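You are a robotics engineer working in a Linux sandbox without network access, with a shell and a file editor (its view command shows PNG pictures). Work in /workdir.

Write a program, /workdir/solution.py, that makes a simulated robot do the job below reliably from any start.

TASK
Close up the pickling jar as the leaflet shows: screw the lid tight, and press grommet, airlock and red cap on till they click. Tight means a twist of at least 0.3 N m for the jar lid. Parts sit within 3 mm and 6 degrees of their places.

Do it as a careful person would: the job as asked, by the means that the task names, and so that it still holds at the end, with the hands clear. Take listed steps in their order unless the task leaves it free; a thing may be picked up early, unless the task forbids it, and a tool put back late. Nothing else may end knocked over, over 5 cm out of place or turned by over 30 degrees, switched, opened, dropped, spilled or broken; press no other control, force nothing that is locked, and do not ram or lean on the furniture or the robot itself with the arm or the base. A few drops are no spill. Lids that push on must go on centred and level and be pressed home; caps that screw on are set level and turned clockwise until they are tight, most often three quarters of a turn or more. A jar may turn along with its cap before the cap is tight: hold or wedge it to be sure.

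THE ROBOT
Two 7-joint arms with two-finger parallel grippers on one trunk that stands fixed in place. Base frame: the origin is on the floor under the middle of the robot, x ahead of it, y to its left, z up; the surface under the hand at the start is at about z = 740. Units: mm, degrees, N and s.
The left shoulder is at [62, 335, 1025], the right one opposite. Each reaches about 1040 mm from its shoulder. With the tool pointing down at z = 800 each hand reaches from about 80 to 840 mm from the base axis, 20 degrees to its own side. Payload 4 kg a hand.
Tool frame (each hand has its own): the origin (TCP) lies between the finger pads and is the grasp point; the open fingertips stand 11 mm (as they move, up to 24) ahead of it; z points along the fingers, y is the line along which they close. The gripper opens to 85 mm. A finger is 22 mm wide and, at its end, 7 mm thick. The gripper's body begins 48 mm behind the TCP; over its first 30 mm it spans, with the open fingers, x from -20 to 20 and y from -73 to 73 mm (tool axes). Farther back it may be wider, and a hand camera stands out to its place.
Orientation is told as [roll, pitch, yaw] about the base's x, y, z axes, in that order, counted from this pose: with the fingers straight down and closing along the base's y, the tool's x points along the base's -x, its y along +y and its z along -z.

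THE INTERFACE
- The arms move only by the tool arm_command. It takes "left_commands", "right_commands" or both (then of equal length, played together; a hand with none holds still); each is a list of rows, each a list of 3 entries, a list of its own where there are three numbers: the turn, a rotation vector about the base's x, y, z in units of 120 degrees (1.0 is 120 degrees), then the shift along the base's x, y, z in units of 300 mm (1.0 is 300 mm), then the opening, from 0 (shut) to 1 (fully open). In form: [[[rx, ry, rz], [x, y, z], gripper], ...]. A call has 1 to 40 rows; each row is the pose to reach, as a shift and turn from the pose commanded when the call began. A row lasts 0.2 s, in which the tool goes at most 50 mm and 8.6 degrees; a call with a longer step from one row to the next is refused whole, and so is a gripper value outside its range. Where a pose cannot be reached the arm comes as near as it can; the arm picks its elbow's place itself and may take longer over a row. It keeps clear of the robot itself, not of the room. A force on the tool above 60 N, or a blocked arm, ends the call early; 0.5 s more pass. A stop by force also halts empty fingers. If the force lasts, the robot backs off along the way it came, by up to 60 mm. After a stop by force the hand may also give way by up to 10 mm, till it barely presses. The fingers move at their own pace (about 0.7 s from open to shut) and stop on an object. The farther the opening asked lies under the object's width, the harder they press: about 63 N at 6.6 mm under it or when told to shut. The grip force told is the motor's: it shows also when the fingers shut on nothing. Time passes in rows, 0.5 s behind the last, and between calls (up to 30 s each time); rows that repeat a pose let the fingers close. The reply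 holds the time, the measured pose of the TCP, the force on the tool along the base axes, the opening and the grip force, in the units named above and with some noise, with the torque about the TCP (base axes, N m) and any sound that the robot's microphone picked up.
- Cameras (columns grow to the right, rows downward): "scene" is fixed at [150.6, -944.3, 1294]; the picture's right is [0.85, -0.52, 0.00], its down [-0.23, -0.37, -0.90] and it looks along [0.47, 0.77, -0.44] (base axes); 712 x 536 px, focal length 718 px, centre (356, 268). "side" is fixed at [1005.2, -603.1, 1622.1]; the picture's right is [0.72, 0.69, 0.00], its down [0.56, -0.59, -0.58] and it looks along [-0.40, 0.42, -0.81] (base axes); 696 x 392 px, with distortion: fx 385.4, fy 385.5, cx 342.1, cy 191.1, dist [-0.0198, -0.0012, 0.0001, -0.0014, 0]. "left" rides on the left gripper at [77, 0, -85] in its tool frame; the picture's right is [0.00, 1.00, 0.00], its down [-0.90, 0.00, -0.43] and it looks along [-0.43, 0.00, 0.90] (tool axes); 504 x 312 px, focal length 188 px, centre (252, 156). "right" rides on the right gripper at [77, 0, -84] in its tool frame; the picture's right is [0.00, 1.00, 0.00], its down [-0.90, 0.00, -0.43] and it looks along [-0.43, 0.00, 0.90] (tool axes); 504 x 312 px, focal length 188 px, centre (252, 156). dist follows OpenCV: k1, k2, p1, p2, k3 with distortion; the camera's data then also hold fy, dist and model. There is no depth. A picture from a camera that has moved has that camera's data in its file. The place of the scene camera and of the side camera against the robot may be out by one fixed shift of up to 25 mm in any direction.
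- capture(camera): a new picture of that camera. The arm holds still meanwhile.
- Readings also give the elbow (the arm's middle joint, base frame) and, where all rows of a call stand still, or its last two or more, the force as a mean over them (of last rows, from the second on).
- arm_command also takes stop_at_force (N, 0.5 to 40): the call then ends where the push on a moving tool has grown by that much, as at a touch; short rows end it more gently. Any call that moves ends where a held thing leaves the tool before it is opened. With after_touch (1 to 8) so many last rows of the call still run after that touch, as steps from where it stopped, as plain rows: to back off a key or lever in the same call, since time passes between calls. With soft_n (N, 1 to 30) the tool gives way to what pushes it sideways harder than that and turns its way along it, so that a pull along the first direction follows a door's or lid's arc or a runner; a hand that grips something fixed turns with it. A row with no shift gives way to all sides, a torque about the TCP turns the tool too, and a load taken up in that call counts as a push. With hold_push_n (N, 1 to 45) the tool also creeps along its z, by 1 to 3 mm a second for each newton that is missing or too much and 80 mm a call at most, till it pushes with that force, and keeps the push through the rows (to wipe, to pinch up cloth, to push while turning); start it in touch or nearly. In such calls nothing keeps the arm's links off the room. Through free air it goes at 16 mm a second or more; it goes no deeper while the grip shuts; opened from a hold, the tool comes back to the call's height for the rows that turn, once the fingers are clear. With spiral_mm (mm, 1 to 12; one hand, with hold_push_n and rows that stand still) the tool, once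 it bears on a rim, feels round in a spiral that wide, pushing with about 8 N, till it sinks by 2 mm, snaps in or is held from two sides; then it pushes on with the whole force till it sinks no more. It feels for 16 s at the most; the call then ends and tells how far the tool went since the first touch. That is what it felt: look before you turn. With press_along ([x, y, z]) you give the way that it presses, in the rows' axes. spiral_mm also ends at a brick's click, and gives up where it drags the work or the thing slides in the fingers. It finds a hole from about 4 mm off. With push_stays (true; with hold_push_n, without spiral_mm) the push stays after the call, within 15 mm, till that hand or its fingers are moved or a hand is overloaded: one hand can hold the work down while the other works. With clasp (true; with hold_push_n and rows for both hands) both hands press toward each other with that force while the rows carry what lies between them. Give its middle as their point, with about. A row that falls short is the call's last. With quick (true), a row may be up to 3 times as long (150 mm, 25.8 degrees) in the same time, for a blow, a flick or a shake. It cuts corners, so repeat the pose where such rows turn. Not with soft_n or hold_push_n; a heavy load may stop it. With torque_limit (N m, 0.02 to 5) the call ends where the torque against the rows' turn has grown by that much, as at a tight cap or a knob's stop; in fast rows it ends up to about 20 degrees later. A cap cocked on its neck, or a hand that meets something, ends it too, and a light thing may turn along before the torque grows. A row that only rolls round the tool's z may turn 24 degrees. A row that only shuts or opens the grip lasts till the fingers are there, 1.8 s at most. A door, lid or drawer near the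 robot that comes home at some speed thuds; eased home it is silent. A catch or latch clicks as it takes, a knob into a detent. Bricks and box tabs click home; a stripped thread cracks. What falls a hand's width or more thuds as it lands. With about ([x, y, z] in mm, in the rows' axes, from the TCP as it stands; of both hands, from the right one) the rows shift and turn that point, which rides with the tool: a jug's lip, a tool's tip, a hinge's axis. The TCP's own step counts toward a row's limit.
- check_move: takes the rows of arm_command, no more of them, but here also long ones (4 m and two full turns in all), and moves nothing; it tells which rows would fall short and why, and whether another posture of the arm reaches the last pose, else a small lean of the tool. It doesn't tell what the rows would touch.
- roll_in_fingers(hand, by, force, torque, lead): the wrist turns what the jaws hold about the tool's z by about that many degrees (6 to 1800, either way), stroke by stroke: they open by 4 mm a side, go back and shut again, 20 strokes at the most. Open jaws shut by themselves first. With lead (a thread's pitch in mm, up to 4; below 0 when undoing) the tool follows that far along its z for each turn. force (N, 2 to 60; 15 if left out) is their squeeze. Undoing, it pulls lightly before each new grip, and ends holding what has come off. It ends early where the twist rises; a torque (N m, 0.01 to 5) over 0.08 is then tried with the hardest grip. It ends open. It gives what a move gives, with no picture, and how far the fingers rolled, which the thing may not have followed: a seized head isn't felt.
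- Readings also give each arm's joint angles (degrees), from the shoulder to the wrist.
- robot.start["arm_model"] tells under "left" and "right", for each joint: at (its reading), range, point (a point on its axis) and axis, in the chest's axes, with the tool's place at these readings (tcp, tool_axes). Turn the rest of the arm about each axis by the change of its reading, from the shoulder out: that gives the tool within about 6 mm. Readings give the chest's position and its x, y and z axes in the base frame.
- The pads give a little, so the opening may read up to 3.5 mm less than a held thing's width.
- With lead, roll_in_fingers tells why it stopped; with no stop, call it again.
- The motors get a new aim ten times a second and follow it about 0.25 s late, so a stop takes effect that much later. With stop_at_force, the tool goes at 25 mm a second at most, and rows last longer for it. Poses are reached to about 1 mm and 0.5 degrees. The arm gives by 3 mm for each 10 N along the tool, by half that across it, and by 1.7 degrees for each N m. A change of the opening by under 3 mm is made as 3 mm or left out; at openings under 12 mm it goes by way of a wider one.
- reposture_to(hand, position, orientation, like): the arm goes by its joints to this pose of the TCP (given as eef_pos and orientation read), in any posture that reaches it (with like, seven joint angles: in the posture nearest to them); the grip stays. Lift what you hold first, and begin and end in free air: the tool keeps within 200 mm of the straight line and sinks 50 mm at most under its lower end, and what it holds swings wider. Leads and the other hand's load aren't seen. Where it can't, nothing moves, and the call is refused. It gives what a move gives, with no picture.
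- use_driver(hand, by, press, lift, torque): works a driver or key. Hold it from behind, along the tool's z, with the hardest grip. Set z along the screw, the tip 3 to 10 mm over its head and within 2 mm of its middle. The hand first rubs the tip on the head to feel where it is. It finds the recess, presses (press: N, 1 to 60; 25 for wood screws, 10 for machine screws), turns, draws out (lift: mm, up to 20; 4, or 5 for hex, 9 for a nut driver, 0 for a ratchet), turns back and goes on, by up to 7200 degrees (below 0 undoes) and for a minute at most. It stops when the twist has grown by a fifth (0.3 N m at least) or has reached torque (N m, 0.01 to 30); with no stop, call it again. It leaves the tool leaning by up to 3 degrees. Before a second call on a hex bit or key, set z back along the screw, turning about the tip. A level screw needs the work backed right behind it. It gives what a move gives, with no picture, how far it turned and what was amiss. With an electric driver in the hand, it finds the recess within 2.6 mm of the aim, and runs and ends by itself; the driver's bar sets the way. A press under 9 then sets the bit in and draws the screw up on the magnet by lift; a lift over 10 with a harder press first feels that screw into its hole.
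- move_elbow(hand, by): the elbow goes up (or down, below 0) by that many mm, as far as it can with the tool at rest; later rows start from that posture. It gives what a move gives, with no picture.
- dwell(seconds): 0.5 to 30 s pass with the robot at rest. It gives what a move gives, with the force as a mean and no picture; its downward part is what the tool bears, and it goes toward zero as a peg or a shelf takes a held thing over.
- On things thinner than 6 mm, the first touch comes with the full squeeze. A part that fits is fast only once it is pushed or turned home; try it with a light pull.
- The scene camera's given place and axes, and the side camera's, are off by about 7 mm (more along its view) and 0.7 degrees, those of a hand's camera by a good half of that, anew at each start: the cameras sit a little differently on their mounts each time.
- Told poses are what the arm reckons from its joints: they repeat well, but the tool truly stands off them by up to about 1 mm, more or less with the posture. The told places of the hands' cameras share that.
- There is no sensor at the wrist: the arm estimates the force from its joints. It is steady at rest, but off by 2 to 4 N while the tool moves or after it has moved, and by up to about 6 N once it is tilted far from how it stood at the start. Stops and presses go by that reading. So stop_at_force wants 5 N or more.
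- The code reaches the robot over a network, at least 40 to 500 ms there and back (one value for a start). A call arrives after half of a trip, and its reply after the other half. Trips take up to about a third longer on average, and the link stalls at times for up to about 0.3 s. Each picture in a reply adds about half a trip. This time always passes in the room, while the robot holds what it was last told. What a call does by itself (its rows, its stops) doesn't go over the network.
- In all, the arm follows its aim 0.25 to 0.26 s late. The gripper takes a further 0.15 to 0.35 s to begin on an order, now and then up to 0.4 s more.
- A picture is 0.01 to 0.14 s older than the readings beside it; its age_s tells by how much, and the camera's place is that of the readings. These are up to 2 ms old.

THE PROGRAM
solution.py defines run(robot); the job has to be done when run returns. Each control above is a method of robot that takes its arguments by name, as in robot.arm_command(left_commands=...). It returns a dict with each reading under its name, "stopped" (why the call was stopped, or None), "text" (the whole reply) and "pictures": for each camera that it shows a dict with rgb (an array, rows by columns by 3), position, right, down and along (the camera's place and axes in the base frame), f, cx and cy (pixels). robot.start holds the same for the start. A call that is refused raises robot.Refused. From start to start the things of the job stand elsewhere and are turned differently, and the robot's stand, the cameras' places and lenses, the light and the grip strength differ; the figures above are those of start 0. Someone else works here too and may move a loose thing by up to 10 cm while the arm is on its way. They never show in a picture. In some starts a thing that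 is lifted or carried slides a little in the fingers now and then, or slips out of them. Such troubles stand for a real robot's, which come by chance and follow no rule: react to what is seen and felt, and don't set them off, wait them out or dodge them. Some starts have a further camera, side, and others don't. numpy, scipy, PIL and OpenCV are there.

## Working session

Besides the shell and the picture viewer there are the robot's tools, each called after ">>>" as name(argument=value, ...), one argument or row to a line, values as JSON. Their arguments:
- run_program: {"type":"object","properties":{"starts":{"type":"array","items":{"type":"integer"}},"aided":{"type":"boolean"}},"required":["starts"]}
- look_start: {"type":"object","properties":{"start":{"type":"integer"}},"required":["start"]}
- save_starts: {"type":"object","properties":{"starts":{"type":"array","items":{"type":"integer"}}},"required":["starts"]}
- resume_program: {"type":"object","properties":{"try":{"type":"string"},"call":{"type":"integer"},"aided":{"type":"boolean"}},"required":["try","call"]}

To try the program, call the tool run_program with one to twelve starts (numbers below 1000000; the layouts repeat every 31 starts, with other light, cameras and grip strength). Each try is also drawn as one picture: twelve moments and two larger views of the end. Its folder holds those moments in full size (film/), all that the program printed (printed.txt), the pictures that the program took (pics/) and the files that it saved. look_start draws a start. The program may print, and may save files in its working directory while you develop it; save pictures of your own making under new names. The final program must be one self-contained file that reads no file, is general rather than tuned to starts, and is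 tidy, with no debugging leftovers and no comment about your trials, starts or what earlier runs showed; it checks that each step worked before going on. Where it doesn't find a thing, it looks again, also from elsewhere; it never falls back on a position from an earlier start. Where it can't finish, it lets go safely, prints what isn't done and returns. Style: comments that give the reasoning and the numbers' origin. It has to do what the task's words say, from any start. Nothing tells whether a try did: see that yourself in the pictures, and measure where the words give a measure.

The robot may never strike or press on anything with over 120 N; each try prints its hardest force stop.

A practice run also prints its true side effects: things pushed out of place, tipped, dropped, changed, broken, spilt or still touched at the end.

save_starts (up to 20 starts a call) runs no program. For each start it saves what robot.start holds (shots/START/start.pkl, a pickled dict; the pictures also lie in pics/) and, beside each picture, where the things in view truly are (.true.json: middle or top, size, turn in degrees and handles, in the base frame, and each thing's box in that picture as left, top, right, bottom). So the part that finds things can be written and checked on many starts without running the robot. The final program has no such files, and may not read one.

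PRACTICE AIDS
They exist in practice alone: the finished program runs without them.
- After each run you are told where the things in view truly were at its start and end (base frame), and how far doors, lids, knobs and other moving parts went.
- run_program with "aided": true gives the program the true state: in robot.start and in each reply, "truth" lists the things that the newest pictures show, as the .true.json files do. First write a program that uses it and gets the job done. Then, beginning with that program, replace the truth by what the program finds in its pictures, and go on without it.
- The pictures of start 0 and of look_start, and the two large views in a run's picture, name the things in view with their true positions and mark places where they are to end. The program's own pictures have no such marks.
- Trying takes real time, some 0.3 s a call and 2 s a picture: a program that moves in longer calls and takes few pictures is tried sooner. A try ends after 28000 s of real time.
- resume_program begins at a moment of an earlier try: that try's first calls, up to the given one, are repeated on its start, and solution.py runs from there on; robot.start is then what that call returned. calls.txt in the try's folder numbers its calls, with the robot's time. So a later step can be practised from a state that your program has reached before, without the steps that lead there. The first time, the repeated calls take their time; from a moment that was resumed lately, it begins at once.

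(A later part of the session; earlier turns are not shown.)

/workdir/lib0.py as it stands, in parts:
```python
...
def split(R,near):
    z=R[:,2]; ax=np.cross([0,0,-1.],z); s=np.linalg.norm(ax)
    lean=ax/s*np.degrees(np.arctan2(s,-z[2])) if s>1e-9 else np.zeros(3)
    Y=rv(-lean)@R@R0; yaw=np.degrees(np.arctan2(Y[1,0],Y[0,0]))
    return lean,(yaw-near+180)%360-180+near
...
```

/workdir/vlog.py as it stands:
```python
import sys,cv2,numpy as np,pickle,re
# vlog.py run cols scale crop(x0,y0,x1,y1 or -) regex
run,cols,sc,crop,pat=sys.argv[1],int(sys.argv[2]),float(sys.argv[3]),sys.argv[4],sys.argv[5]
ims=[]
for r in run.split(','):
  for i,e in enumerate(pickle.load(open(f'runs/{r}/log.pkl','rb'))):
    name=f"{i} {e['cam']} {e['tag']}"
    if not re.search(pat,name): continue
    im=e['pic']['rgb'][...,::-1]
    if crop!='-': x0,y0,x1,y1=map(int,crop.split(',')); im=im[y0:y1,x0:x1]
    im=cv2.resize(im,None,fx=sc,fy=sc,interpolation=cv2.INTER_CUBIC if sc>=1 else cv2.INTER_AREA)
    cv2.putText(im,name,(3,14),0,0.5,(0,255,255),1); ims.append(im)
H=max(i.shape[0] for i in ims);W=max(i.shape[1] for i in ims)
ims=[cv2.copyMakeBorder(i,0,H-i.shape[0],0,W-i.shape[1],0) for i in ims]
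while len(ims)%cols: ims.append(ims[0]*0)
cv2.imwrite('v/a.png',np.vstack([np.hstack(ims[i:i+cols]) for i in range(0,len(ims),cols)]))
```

>>> run_program(
  starts=[124,125,126,127,128,129,130,131,132,133,134,135],
  aided=true,
)

```text
start 124: the program ran to its end; ended at 90 s after 44 calls; force stops 0; side effects: none; picture: runs/009_start124/film.png
truly, at the start (base frame, mm): glass weight middle [558.0, 132.0, 757.0], turned -83.0 degrees; jar gasket middle [604.0, 24.0, 753.0], turned -100.0 degrees; float cup middle [790.0, -284.0, 756.0], turned -157.0 degrees; jar lid middle [541.0, -130.0, 757.0], turned 109.0 degrees; grommet middle [686.0, -463.0, 756.0], turned 171.0 degrees; airlock middle [751.0, -572.0, 757.0], turned -16.0 degrees; airlock cap middle [594.0, -319.0, 746.0], turned -33.0 degrees; airlock board middle [649.0, -481.0, 757.0], turned -70.0 degrees; pickling jar middle [700.0, -200.0, 797.0], turned -90.0 degrees; spout middle [576.0, -725.0, 801.0], turned -90.0 degrees; lid board middle [655.0, 24.0, 744.0], turned -83.0 degrees; carbon cartridge middle [685.0, -695.0, 785.0], turned -90.0 degrees
truly, at the end (base frame, mm): glass weight middle [558.0, 132.0, 757.0], turned -83.0 degrees; jar gasket middle [604.0, 24.0, 753.0], turned -100.0 degrees; float cup middle [790.0, -284.0, 756.0], turned -157.0 degrees; jar lid middle [541.0, -130.0, 757.0], turned 109.0 degrees; grommet middle [686.0, -463.0, 756.0], turned 171.0 degrees; airlock middle [751.0, -572.0, 757.0], turned -16.0 degrees; airlock cap middle [594.0, -319.0, 746.0], turned -33.0 degrees; pickling jar middle [700.0, -200.0, 797.0], turned -90.0 degrees; lid board middle [655.0, 24.0, 744.0], turned -83.0 degrees; pickling jar leaflet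 middle [896.0, 25.0, 873.0], turned -88.0 degrees; airlock board middle [649.0, -481.0, 757.0], turned -70.0 degrees; valve leaflet middle [921.0, -420.0, 873.0], turned 90.0 degrees

start 125: the program ran to its end; ended at 78 s after 44 calls; force stops 0; side effects: none; picture: runs/009_start125/film.png
truly, at the start (base frame, mm): glass weight middle [532.0, 157.0, 751.0], turned -56.0 degrees; jar gasket middle [541.0, -40.0, 745.0], turned -4.0 degrees; float cup middle [568.0, -144.0, 756.0], turned 54.0 degrees; jar lid middle [759.0, -6.0, 761.0], turned 98.0 degrees; grommet middle [592.0, -481.0, 748.0], turned 172.0 degrees; airlock middle [779.0, -408.0, 760.0], turned -52.0 degrees; airlock cap middle [574.0, -340.0, 752.0], turned 149.0 degrees; spout middle [576.0, -625.0, 801.0], turned -90.0 degrees; carbon cartridge middle [685.0, -595.0, 785.0], turned -90.0 degrees; inlet elbow middle [589.0, -685.0, 766.0], turned -90.0 degrees; mineral cartridge middle [695.0, -665.0, 785.0], turned -90.0 degrees; fittings board middle [595.0, -710.0, 751.0], turned -90.0 degrees; drain stopper middle [595.0, -740.0, 762.0], turned -90.0 degrees; sediment cartridge middle [685.0, -735.0, 785.0], turned -90.0 degrees; airlock board middle [670.0, -330.0, 757.0], turned -90.0 degrees; tap knob middle [595.0, -790.0, 758.0], turned -90.0 degrees
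truly, at the end (base frame, mm): glass weight middle [532.0, 157.0, 751.0], turned -56.0 degrees; jar gasket middle [541.0, -40.0, 745.0], turned -4.0 degrees; float cup middle [568.0, -144.0, 756.0], turned 54.0 degrees; jar lid middle [759.0, -6.0, 761.0], turned 98.0 degrees; grommet middle [592.0, -481.0, 748.0], turned 172.0 degrees; airlock middle [779.0, -408.0, 760.0], turned -52.0 degrees; airlock cap middle [574.0, -340.0, 752.0], turned 149.0 degrees; pickling jar middle [700.0, -100.0, 797.0], turned -90.0 degrees; lid board middle [670.0, 130.0, 744.0], turned -90.0 degrees; airlock board middle [670.0, -330.0, 757.0], turned -90.0 degrees; pickling jar leaflet middle [913.0, 121.0, 873.0], turned -89.0 degrees; valve leaflet middle [921.0, -320.0, 873.0], turned 90.0 degrees

start 126: the program ran to its end; ended at 89 s after 44 calls; force stops 0; side effects: none; picture: runs/009_start126/film.png
truly, at the start (base frame, mm): glass weight middle [710.0, 225.0, 759.0], turned -75.0 degrees; jar gasket middle [686.0, 137.0, 753.0], turned -156.0 degrees; float cup middle [793.0, -379.0, 756.0], turned 58.0 degrees; jar lid middle [536.0, 89.0, 765.0], turned -14.0 degrees; grommet middle [551.0, -227.0, 748.0], turned -97.0 degrees; airlock middle [699.0, -317.0, 765.0], turned -120.0 degrees; airlock cap middle [577.0, -138.0, 746.0], turned 67.0 degrees; lid board middle [645.0, 132.0, 744.0], turned -100.0 degrees; pickling jar middle [700.0, -100.0, 797.0], turned -90.0 degrees; airlock board middle [670.0, -330.0, 757.0], turned -90.0 degrees; pickling jar leaflet middle [904.0, 116.0, 873.0], turned -89.0 degrees
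truly, at the end (base frame, mm): glass weight middle [710.0, 225.0, 759.0], turned -75.0 degrees; jar gasket middle [686.0, 137.0, 753.0], turned -156.0 degrees; float cup middle [793.0, -379.0, 756.0], turned 58.0 degrees; jar lid middle [536.0, 89.0, 765.0], turned -14.0 degrees; grommet middle [551.0, -227.0, 748.0], turned -97.0 degrees; airlock middle [699.0, -317.0, 765.0], turned -120.0 degrees; airlock cap middle [577.0, -138.0, 746.0], turned 67.0 degrees; pickling jar middle [700.0, -100.0, 797.0], turned -90.0 degrees; airlock board middle [670.0, -330.0, 757.0], turned -90.0 degrees; lid board middle [645.0, 132.0, 744.0], turned -100.0 degrees; pickling jar leaflet middle [904.0, 116.0, 873.0], turned -89.0 degrees; valve leaflet middle [921.0, -320.0, 873.0], turned 90.0 degrees

start 127: the program ran to its end; ended at 70 s after 44 calls; force stops 0; side effects: none; picture: runs/009_start127/film.png
truly, at the start (base frame, mm): glass weight middle [657.0, 287.0, 751.0], turned -120.0 degrees; jar gasket middle [590.0, 133.0, 753.0], turned -88.0 degrees; float cup middle [599.0, -127.0, 756.0], turned 35.0 degrees; jar lid middle [584.0, -26.0, 757.0], turned -33.0 degrees; grommet middle [645.0, -464.0, 756.0], turned 135.0 degrees; airlock middle [583.0, -383.0, 765.0], turned -163.0 degrees; airlock cap middle [715.0, -299.0, 754.0], turned -50.0 degrees; spout middle [576.0, -625.0, 801.0], turned -90.0 degrees; airlock board middle [649.0, -364.0, 757.0], turned -108.0 degrees; carbon cartridge middle [685.0, -595.0, 785.0], turned -90.0 degrees; lid board middle [659.0, 116.0, 744.0], turned -97.0 degrees; inlet elbow middle [589.0, -685.0, 766.0], turned -90.0 degrees; mineral cartridge middle [695.0, -665.0, 785.0], turned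 -90.0 degrees; fittings board middle [595.0, -710.0, 751.0], turned -90.0 degrees; pickling jar middle [700.0, -100.0, 797.0], turned -90.0 degrees; drain stopper middle [595.0, -740.0, 762.0], turned -90.0 degrees
truly, at the end (base frame, mm): glass weight middle [657.0, 287.0, 751.0], turned -120.0 degrees; jar gasket middle [590.0, 133.0, 753.0], turned -88.0 degrees; float cup middle [599.0, -127.0, 756.0], turned 35.0 degrees; jar lid middle [584.0, -26.0, 757.0], turned -33.0 degrees; grommet middle [645.0, -464.0, 756.0], turned 135.0 degrees; airlock middle [583.0, -383.0, 765.0], turned -163.0 degrees; airlock cap middle [715.0, -299.0, 754.0], turned -50.0 degrees; pickling jar middle [700.0, -100.0, 797.0], turned -90.0 degrees; lid board middle [659.0, 116.0, 744.0], turned -97.0 degrees; airlock board middle [649.0, -364.0, 757.0], turned -108.0 degrees; valve leaflet middle [921.0, -320.0, 873.0], turned 90.0 degrees; pickling jar leaflet middle [942.0, 120.0, 873.0], turned -92.0 degrees

start 128: the program ran to its end; ended at 76 s after 44 calls; force stops 0; side effects: none; picture: runs/009_start128/film.png
truly, at the start (base frame, mm): glass weight middle [564.0, 187.0, 757.0], turned -145.0 degrees; jar gasket middle [567.0, -93.0, 745.0], turned 51.0 degrees; float cup middle [717.0, -245.0, 750.0], turned -10.0 degrees; jar lid middle [733.0, 242.0, 765.0], turned -129.0 degrees; grommet middle [543.0, -348.0, 748.0], turned -2.0 degrees; airlock middle [721.0, -464.0, 765.0], turned 50.0 degrees; airlock cap middle [612.0, -297.0, 752.0], turned 178.0 degrees; spout middle [576.0, -625.0, 801.0], turned -90.0 degrees; carbon cartridge middle [685.0, -595.0, 785.0], turned -90.0 degrees; airlock board middle [696.0, -366.0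, 757.0], turned -101.0 degrees; lid board middle [673.0, 162.0, 744.0], turned -92.0 degrees; pickling jar middle [700.0, -100.0, 797.0], turned -90.0 degrees; inlet elbow middle [589.0, -685.0, 766.0], turned -90.0 degrees; mineral cartridge middle [695.0, -665.0, 785.0], turned -90.0 degrees
truly, at the end (base frame, mm): glass weight middle [564.0, 187.0, 757.0], turned -145.0 degrees; jar gasket middle [567.0, -93.0, 745.0], turned 51.0 degrees; float cup middle [717.0, -245.0, 750.0], turned -10.0 degrees; jar lid middle [733.0, 242.0, 765.0], turned -129.0 degrees; grommet middle [543.0, -348.0, 748.0], turned -2.0 degrees; airlock middle [721.0, -464.0, 765.0], turned 50.0 degrees; airlock cap middle [612.0, -297.0, 752.0], turned 178.0 degrees; pickling jar middle [700.0, -100.0, 797.0], turned -90.0 degrees; lid board middle [673.0, 162.0, 744.0], turned -92.0 degrees; airlock board middle [696.0, -366.0, 757.0], turned -101.0 degrees; pickling jar leaflet middle [920.0, 128.0, 873.0], turned -91.0 degrees; valve leaflet middle [921.0, -320.0, 873.0], turned 90.0 degrees

start 129: the program ran to its end; ended at 77 s after 44 calls; force stops 0; side effects: none; picture: runs/009_start129/film.png
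truly, at the start (base frame, mm): glass weight middle [760.0, 30.0, 759.0], turned -101.0 degrees; jar gasket middle [589.0, 129.0, 753.0], turned 147.0 degrees; float cup middle [694.0, -482.0, 756.0], turned 81.0 degrees; jar lid middle [709.0, 150.0, 765.0], turned 168.0 degrees; grommet middle [599.0, -9.0, 756.0], turned 147.0 degrees; airlock middle [663.0, -298.0, 765.0], turned 148.0 degrees; airlock cap middle [649.0, -369.0, 754.0], turned 152.0 degrees; spout middle [576.0, -625.0, 801.0], turned -90.0 degrees; lid board middle [670.0, 109.0, 744.0], turned -82.0 degrees; pickling jar middle [700.0, -100.0, 797.0], turned -90.0 degrees; carbon cartridge middle [685.0, -595.0, 785.0], turned -90.0 degrees; airlock board middle [648.0, -289.0, 757.0], turned -104.0 degrees; inlet elbow middle [589.0, -685.0, 766.0], turned -90.0 degrees; mineral cartridge middle [695.0, -665.0, 785.0], turned -90.0 degrees; fittings board middle [595.0, -710.0, 751.0], turned -90.0 degrees; drain stopper middle [595.0, -740.0, 762.0], turned -90.0 degrees
truly, at the end (base frame, mm): glass weight middle [760.0, 30.0, 759.0], turned -101.0 degrees; jar gasket middle [589.0, 129.0, 753.0], turned 147.0 degrees; float cup middle [694.0, -482.0, 756.0], turned 81.0 degrees; jar lid middle [709.0, 150.0, 765.0], turned 168.0 degrees; grommet middle [599.0, -9.0, 756.0], turned 147.0 degrees; airlock middle [663.0, -298.0, 765.0], turned 148.0 degrees; airlock cap middle [649.0, -369.0, 754.0], turned 152.0 degrees; pickling jar middle [700.0, -100.0, 797.0], turned -90.0 degrees; airlock board middle [648.0, -289.0, 757.0], turned -104.0 degrees; lid board middle [670.0, 109.0, 744.0], turned -82.0 degrees; valve leaflet middle [921.0, -320.0, 873.0], turned 90.0 degrees;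 pickling jar leaflet middle [968.0, 118.0, 873.0], turned -88.0 degrees

start 130: the program ran to its end; ended at 84 s after 44 calls; force stops 0; side effects: none; picture: runs/009_start130/film.png
truly, at the start (base frame, mm): glass weight middle [631.0, 16.0, 759.0], turned 115.0 degrees; jar gasket middle [745.0, 264.0, 745.0], turned 54.0 degrees; float cup middle [771.0, -226.0, 756.0], turned -96.0 degrees; jar lid middle [563.0, -108.0, 757.0], turned -114.0 degrees; grommet middle [634.0, -325.0, 756.0], turned 29.0 degrees; airlock middle [697.0, -460.0, 757.0], turned 22.0 degrees; airlock cap middle [576.0, -358.0, 754.0], turned -119.0 degrees; airlock board middle [629.0, -330.0, 757.0], turned -79.0 degrees; spout middle [576.0, -625.0, 801.0], turned -90.0 degrees; pickling jar middle [700.0, -100.0, 797.0], turned -90.0 degrees; carbon cartridge middle [685.0, -595.0, 785.0], turned -90.0 degrees; lid board middle [656.0, 118.0, 744.0], turned -99.0 degrees; inlet elbow middle [589.0, -685.0, 766.0], turned -90.0 degrees; mineral cartridge middle [695.0, -665.0, 785.0], turned -90.0 degrees; fittings board middle [595.0, -710.0, 751.0], turned -90.0 degrees; valve leaflet middle [921.0, -320.0, 873.0], turned 90.0 degrees
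truly, at the end (base frame, mm): glass weight middle [631.0, 16.0, 759.0], turned 115.0 degrees; jar gasket middle [745.0, 264.0, 745.0], turned 54.0 degrees; float cup middle [771.0, -226.0, 756.0], turned -96.0 degrees; jar lid middle [563.0, -108.0, 757.0], turned -114.0 degrees; grommet middle [634.0, -325.0, 756.0], turned 29.0 degrees; airlock middle [697.0, -460.0, 757.0], turned 22.0 degrees; airlock cap middle [576.0, -358.0, 754.0], turned -119.0 degrees; pickling jar middle [700.0, -100.0, 797.0], turned -90.0 degrees; lid board middle [656.0, 118.0, 744.0], turned -99.0 degrees; airlock board middle [629.0, -330.0, 757.0], turned -79.0 degrees; pickling jar leaflet middle [914.0, 124.0, 873.0], turned -90.0 degrees; valve leaflet middle [921.0, -320.0, 873.0], turned 90.0 degrees

start 131: the program ran to its end; ended at 71 s after 44 calls; force stops 0; side effects: none; picture: runs/009_start131/film.png
truly, at the start (base frame, mm): glass weight middle [552.0, 148.0, 759.0], turned -46.0 degrees; jar gasket middle [627.0, 271.0, 751.0], turned -120.0 degrees; float cup middle [767.0, -197.0, 756.0], turned -173.0 degrees; jar lid middle [719.0, 18.0, 761.0], turned 28.0 degrees; grommet middle [746.0, -479.0, 748.0], turned -1.0 degrees; airlock middle [558.0, -358.0, 757.0], turned -40.0 degrees; airlock cap middle [543.0, -206.0, 746.0], turned 170.0 degrees; spout middle [576.0, -625.0, 801.0], turned -90.0 degrees; airlock board middle [670.0, -330.0, 757.0], turned -90.0 degrees; lid board middle [629.0, 151.0, 744.0], turned -91.0 degrees; pickling jar middle [700.0, -100.0, 797.0], turned -90.0 degrees; carbon cartridge middle [685.0, -595.0, 785.0], turned -90.0 degrees; inlet elbow middle [589.0, -685.0, 766.0], turned -90.0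 degrees; mineral cartridge middle [695.0, -665.0, 785.0], turned -90.0 degrees; fittings board middle [595.0, -710.0, 751.0], turned -90.0 degrees
truly, at the end (base frame, mm): glass weight middle [552.0, 148.0, 759.0], turned -46.0 degrees; jar gasket middle [627.0, 271.0, 751.0], turned -120.0 degrees; float cup middle [767.0, -197.0, 756.0], turned -173.0 degrees; jar lid middle [719.0, 18.0, 761.0], turned 28.0 degrees; grommet middle [746.0, -479.0, 748.0], turned -1.0 degrees; airlock middle [558.0, -358.0, 757.0], turned -40.0 degrees; airlock cap middle [543.0, -206.0, 746.0], turned 170.0 degrees; pickling jar middle [700.0, -100.0, 797.0], turned -90.0 degrees; airlock board middle [670.0, -330.0, 757.0], turned -90.0 degrees; lid board middle [629.0, 151.0, 744.0], turned -91.0 degrees; valve leaflet middle [921.0, -320.0, 873.0], turned 90.0 degrees; pickling jar leaflet middle [936.0, 128.0, 873.0], turned -91.0 degrees

start 132: the program ran to its end; ended at 80 s after 44 calls; force stops 0; side effects: none; picture: runs/009_start132/film.png
truly, at the start (base frame, mm): glass weight middle [640.0, 130.0, 759.0], turned -137.0 degrees; jar gasket middle [722.0, -12.0, 752.0], turned 166.0 degrees; float cup middle [690.0, -212.0, 756.0], turned -76.0 degrees; jar lid middle [531.0, -25.0, 757.0], turned 59.0 degrees; grommet middle [661.0, -322.0, 756.0], turned 0.0 degrees; airlock middle [586.0, -223.0, 757.0], turned 155.0 degrees; airlock cap middle [576.0, -440.0, 754.0], turned -157.0 degrees; airlock board middle [659.0, -373.0, 757.0], turned -103.0 degrees; spout middle [576.0, -625.0, 801.0], turned -90.0 degrees; pickling jar middle [700.0, -100.0, 797.0], turned -90.0 degrees
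truly, at the end (base frame, mm): glass weight middle [640.0, 130.0, 759.0], turned -137.0 degrees; jar gasket middle [722.0, -12.0, 752.0], turned 166.0 degrees; float cup middle [690.0, -212.0, 756.0], turned -76.0 degrees; jar lid middle [531.0, -25.0, 757.0], turned 59.0 degrees; grommet middle [661.0, -322.0, 756.0], turned 0.0 degrees; airlock middle [586.0, -223.0, 757.0], turned 155.0 degrees; airlock cap middle [576.0, -440.0, 754.0], turned -157.0 degrees; pickling jar middle [700.0, -100.0, 797.0], turned -90.0 degrees; lid board middle [715.0, 107.0, 744.0], turned -91.0 degrees; airlock board middle [659.0, -373.0, 757.0], turned -103.0 degrees; pickling jar leaflet middle [932.0, 126.0, 873.0], turned -89.0 degrees; valve leaflet middle [921.0, -320.0, 873.0], turned 90.0 degrees

start 133: the program ran to its end; ended at 75 s after 44 calls; force stops 0; side effects: none; picture: runs/009_start133/film.png
truly, at the start (base frame, mm): glass weight middle [762.0, 186.0, 759.0], turned 147.0 degrees; jar gasket middle [642.0, 180.0, 753.0], turned -104.0 degrees; float cup middle [594.0, -106.0, 756.0], turned -144.0 degrees; jar lid middle [568.0, -24.0, 761.0], turned 164.0 degrees; grommet middle [607.0, -152.0, 748.0], turned 143.0 degrees; airlock middle [511.0, -532.0, 757.0], turned 2.0 degrees; airlock cap middle [561.0, -220.0, 746.0], turned 152.0 degrees; pickling jar middle [700.0, -150.0, 797.0], turned -90.0 degrees; lid board middle [674.0, 97.0, 744.0], turned -86.0 degrees; airlock board middle [669.0, -430.0, 757.0], turned -100.0 degrees
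truly, at the end (base frame, mm): glass weight middle [762.0, 186.0, 759.0], turned 147.0 degrees; jar gasket middle [642.0, 180.0, 753.0], turned -104.0 degrees; float cup middle [594.0, -106.0, 756.0], turned -144.0 degrees; jar lid middle [568.0, -24.0, 761.0], turned 164.0 degrees; grommet middle [607.0, -152.0, 748.0], turned 143.0 degrees; airlock middle [511.0, -532.0, 757.0], turned 2.0 degrees; airlock cap middle [561.0, -220.0, 746.0], turned 152.0 degrees; pickling jar middle [700.0, -150.0, 797.0], turned -90.0 degrees; lid board middle [674.0, 97.0, 744.0], turned -86.0 degrees; airlock board middle [669.0, -430.0, 757.0], turned -100.0 degrees; valve leaflet middle [921.0, -370.0, 873.0], turned 90.0 degrees; pickling jar leaflet middle [939.0, 78.0, 873.0], turned -90.0 degrees

start 134: the program ran to its end; ended at 73 s after 44 calls; force stops 0; side effects: none; picture: runs/009_start134/film.png
truly, at the start (base frame, mm): glass weight middle [708.0, 248.0, 758.0], turned 22.0 degrees; jar gasket middle [596.0, 235.0, 753.0], turned -84.0 degrees; float cup middle [542.0, -314.0, 764.0], turned -82.0 degrees; jar lid middle [562.0, -45.0, 757.0], turned -18.0 degrees; grommet middle [689.0, -328.0, 756.0], turned -14.0 degrees; airlock middle [580.0, -129.0, 757.0], turned -62.0 degrees; airlock cap middle [604.0, -437.0, 752.0], turned 103.0 degrees; lid board middle [648.0, 140.0, 744.0], turned -98.0 degrees; spout middle [576.0, -625.0, 801.0], turned -90.0 degrees; pickling jar middle [700.0, -100.0, 797.0], turned -90.0 degrees; airlock board middle [621.0, -332.0, 757.0], turned -87.0 degrees; carbon cartridge middle [685.0, -595.0, 785.0], turned -90.0 degrees; inlet elbow middle [589.0, -685.0, 766.0], turned -90.0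 degrees; pickling jar leaflet middle [912.0, 122.0, 873.0], turned -85.0 degrees; mineral cartridge middle [695.0, -665.0, 785.0], turned -90.0 degrees; fittings board middle [595.0, -710.0, 751.0], turned -90.0 degrees
truly, at the end (base frame, mm): glass weight middle [708.0, 248.0, 758.0], turned 22.0 degrees; jar gasket middle [596.0, 235.0, 753.0], turned -84.0 degrees; float cup middle [542.0, -314.0, 764.0], turned -82.0 degrees; jar lid middle [562.0, -45.0, 757.0], turned -18.0 degrees; grommet middle [689.0, -328.0, 756.0], turned -14.0 degrees; airlock middle [580.0, -129.0, 757.0], turned -62.0 degrees; airlock cap middle [604.0, -437.0, 752.0], turned 103.0 degrees; pickling jar middle [700.0, -100.0, 797.0], turned -90.0 degrees; lid board middle [648.0, 140.0, 744.0], turned -98.0 degrees; airlock board middle [621.0, -332.0, 757.0], turned -87.0 degrees; pickling jar leaflet middle [912.0, 122.0, 873.0], turned -85.0 degrees; valve leaflet middle [921.0, -320.0, 873.0], turned 90.0 degrees

start 135: the program ran to its end; ended at 77 s after 44 calls; force stops 0; side effects: none; picture: runs/009_start135/film.png
truly, at the start (base frame, mm): glass weight middle [672.0, 49.0, 756.0], turned 120.0 degrees; jar gasket middle [583.0, 219.0, 753.0], turned -106.0 degrees; float cup middle [642.0, -211.0, 756.0], turned 154.0 degrees; jar lid middle [752.0, 193.0, 765.0], turned -95.0 degrees; grommet middle [698.0, -399.0, 756.0], turned 11.0 degrees; airlock middle [606.0, -576.0, 757.0], turned -92.0 degrees; airlock cap middle [718.0, -290.0, 751.0], turned 67.0 degrees; airlock board middle [650.0, -375.0, 757.0], turned -118.0 degrees; lid board middle [668.0, 172.0, 744.0], turned -91.0 degrees; pickling jar middle [700.0, -100.0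, 797.0], turned -90.0 degrees
truly, at the end (base frame, mm): glass weight middle [672.0, 49.0, 756.0], turned 120.0 degrees; jar gasket middle [583.0, 219.0, 753.0], turned -106.0 degrees; float cup middle [642.0, -211.0, 756.0], turned 154.0 degrees; jar lid middle [752.0, 193.0, 765.0], turned -95.0 degrees; grommet middle [698.0, -399.0, 756.0], turned 11.0 degrees; airlock middle [606.0, -576.0, 757.0], turned -92.0 degrees; airlock cap middle [718.0, -290.0, 751.0], turned 67.0 degrees; pickling jar middle [700.0, -100.0, 797.0], turned -90.0 degrees; lid board middle [668.0, 172.0, 744.0], turned -91.0 degrees; airlock board middle [650.0, -375.0, 757.0], turned -118.0 degrees; pickling jar leaflet middle [926.0, 117.0, 873.0], turned -91.0 degrees; valve leaflet middle [921.0, -320.0, 873.0], turned 90.0 degrees
```

```bash
cd /workdir; python vlog.py 009_start124,009_start129,009_start133 4 1 - 'survey'
```

```text
(no output)
```

View /workdir/v/a.png

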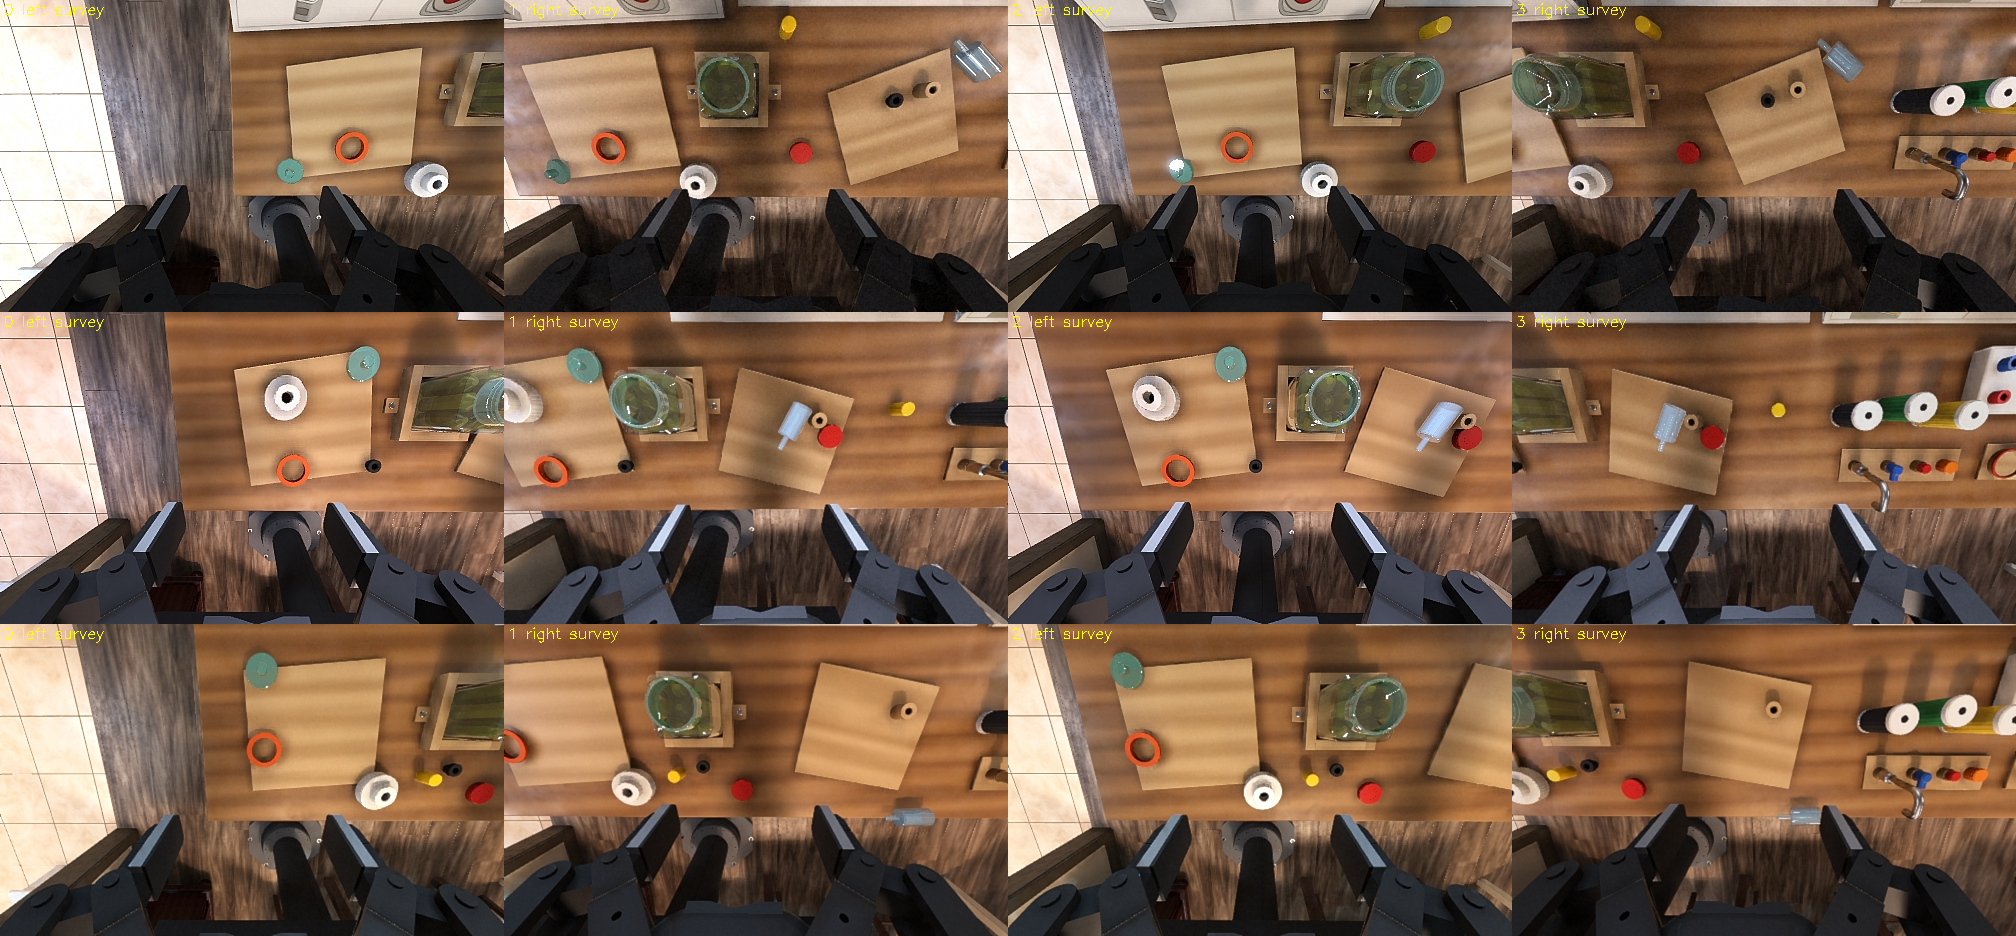

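```bash
cd /workdir; cat > dat.py <<'E'
import pickle,glob,numpy as np,cv2
def load(pat='009*'):
    return {d.split('/')[1]:pickle.load(open(d,'rb')) for d in sorted(glob.glob(f'runs/{pat}/log.pkl'))}
def grid(ims,cols,out='v/a.png'):
    H=max(i.shape[0] for i in ims);W=max(i.shape[1] for i in ims)
    ims=[cv2.copyMakeBorder(i,0,H-i.shape[0],0,W-i.shape[1],0) for i in ims]
    while len(ims)%cols: ims.append(ims[0]*0)
    cv2.imwrite(out,np.vstack([np.hstack(ims[i:i+cols]) for i in range(0,len(ims),cols)]))
def truth(e): return {t['name']:t for t in e['truth'] or []}
E
python - <<'E'
from dat import *
D=load()
ims=[]
for k in ['009_start124','009_start129']:
    e=[e for e in D[k] if e['tag']=='pre float cup'][0]
    im=e['pic']['rgb'][170:312,110:400,::-1]
    im=(255*(im/255.)**.7).astype('u1')
    ims.append(cv2.resize(im,None,fx=6,fy=6,interpolation=cv2.INTER_CUBIC))
grid(ims,1)
E
```

```text
(no output)
```

View /workdir/v/a.png

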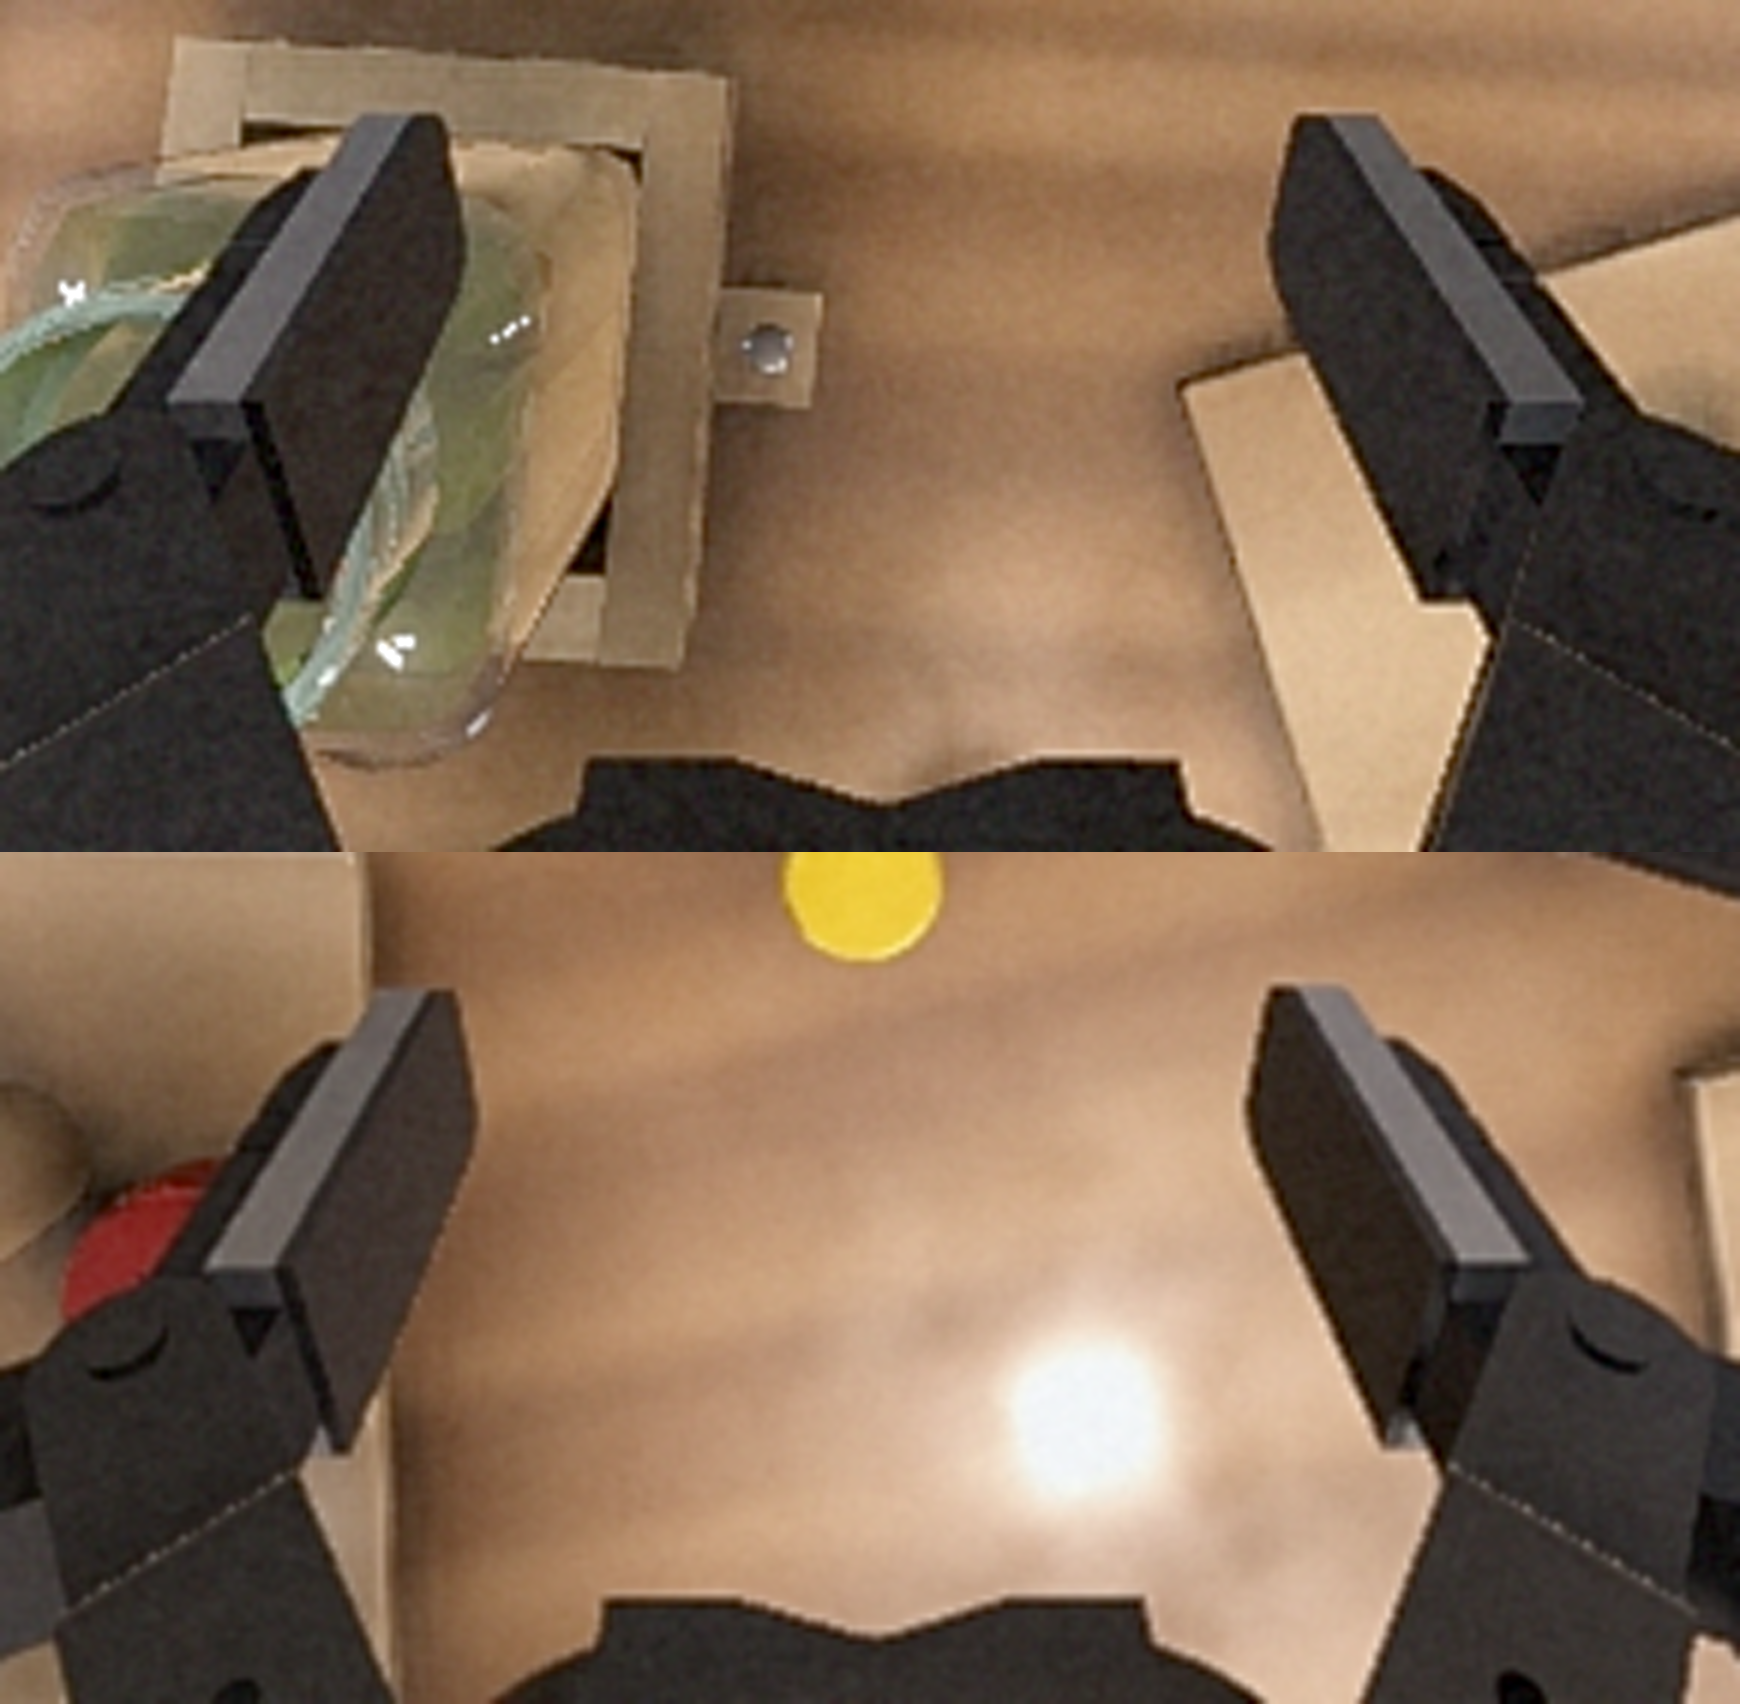

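```bash
cd /workdir; python - <<'E'
from dat import *
D=load()
names=['glass weight','jar gasket','jar lid','grommet','airlock','float cup','airlock cap']
ims=[]
for k,l in D.items():
    for n in names:
        for t in('lateral','pre'):
            es=[e for e in l if e['tag']==t+' '+n]
            if not es or n not in truth(es[0]): ims.append(np.zeros((126,126,3),'u1')); continue
            e=es[0];p=e['pic']; d=np.array(truth(e)[n]['centre'])-p['position']; z=d@p['along']
            u=p['f']*(d@p['right'])/z+p['cx'];v=p['f']*(d@p['down'])/z+p['cy']
            s=max(truth(e)[n]['size'])*p['f']/z*1.1+22
            ims.append(cv2.resize(cv2.getRectSubPix(p['rgb'][...,::-1].copy(),(int(s),int(s)),(u,v)),(126,126),interpolation=cv2.INTER_CUBIC))
grid(ims,14)
E
```

```text
(no output)
```

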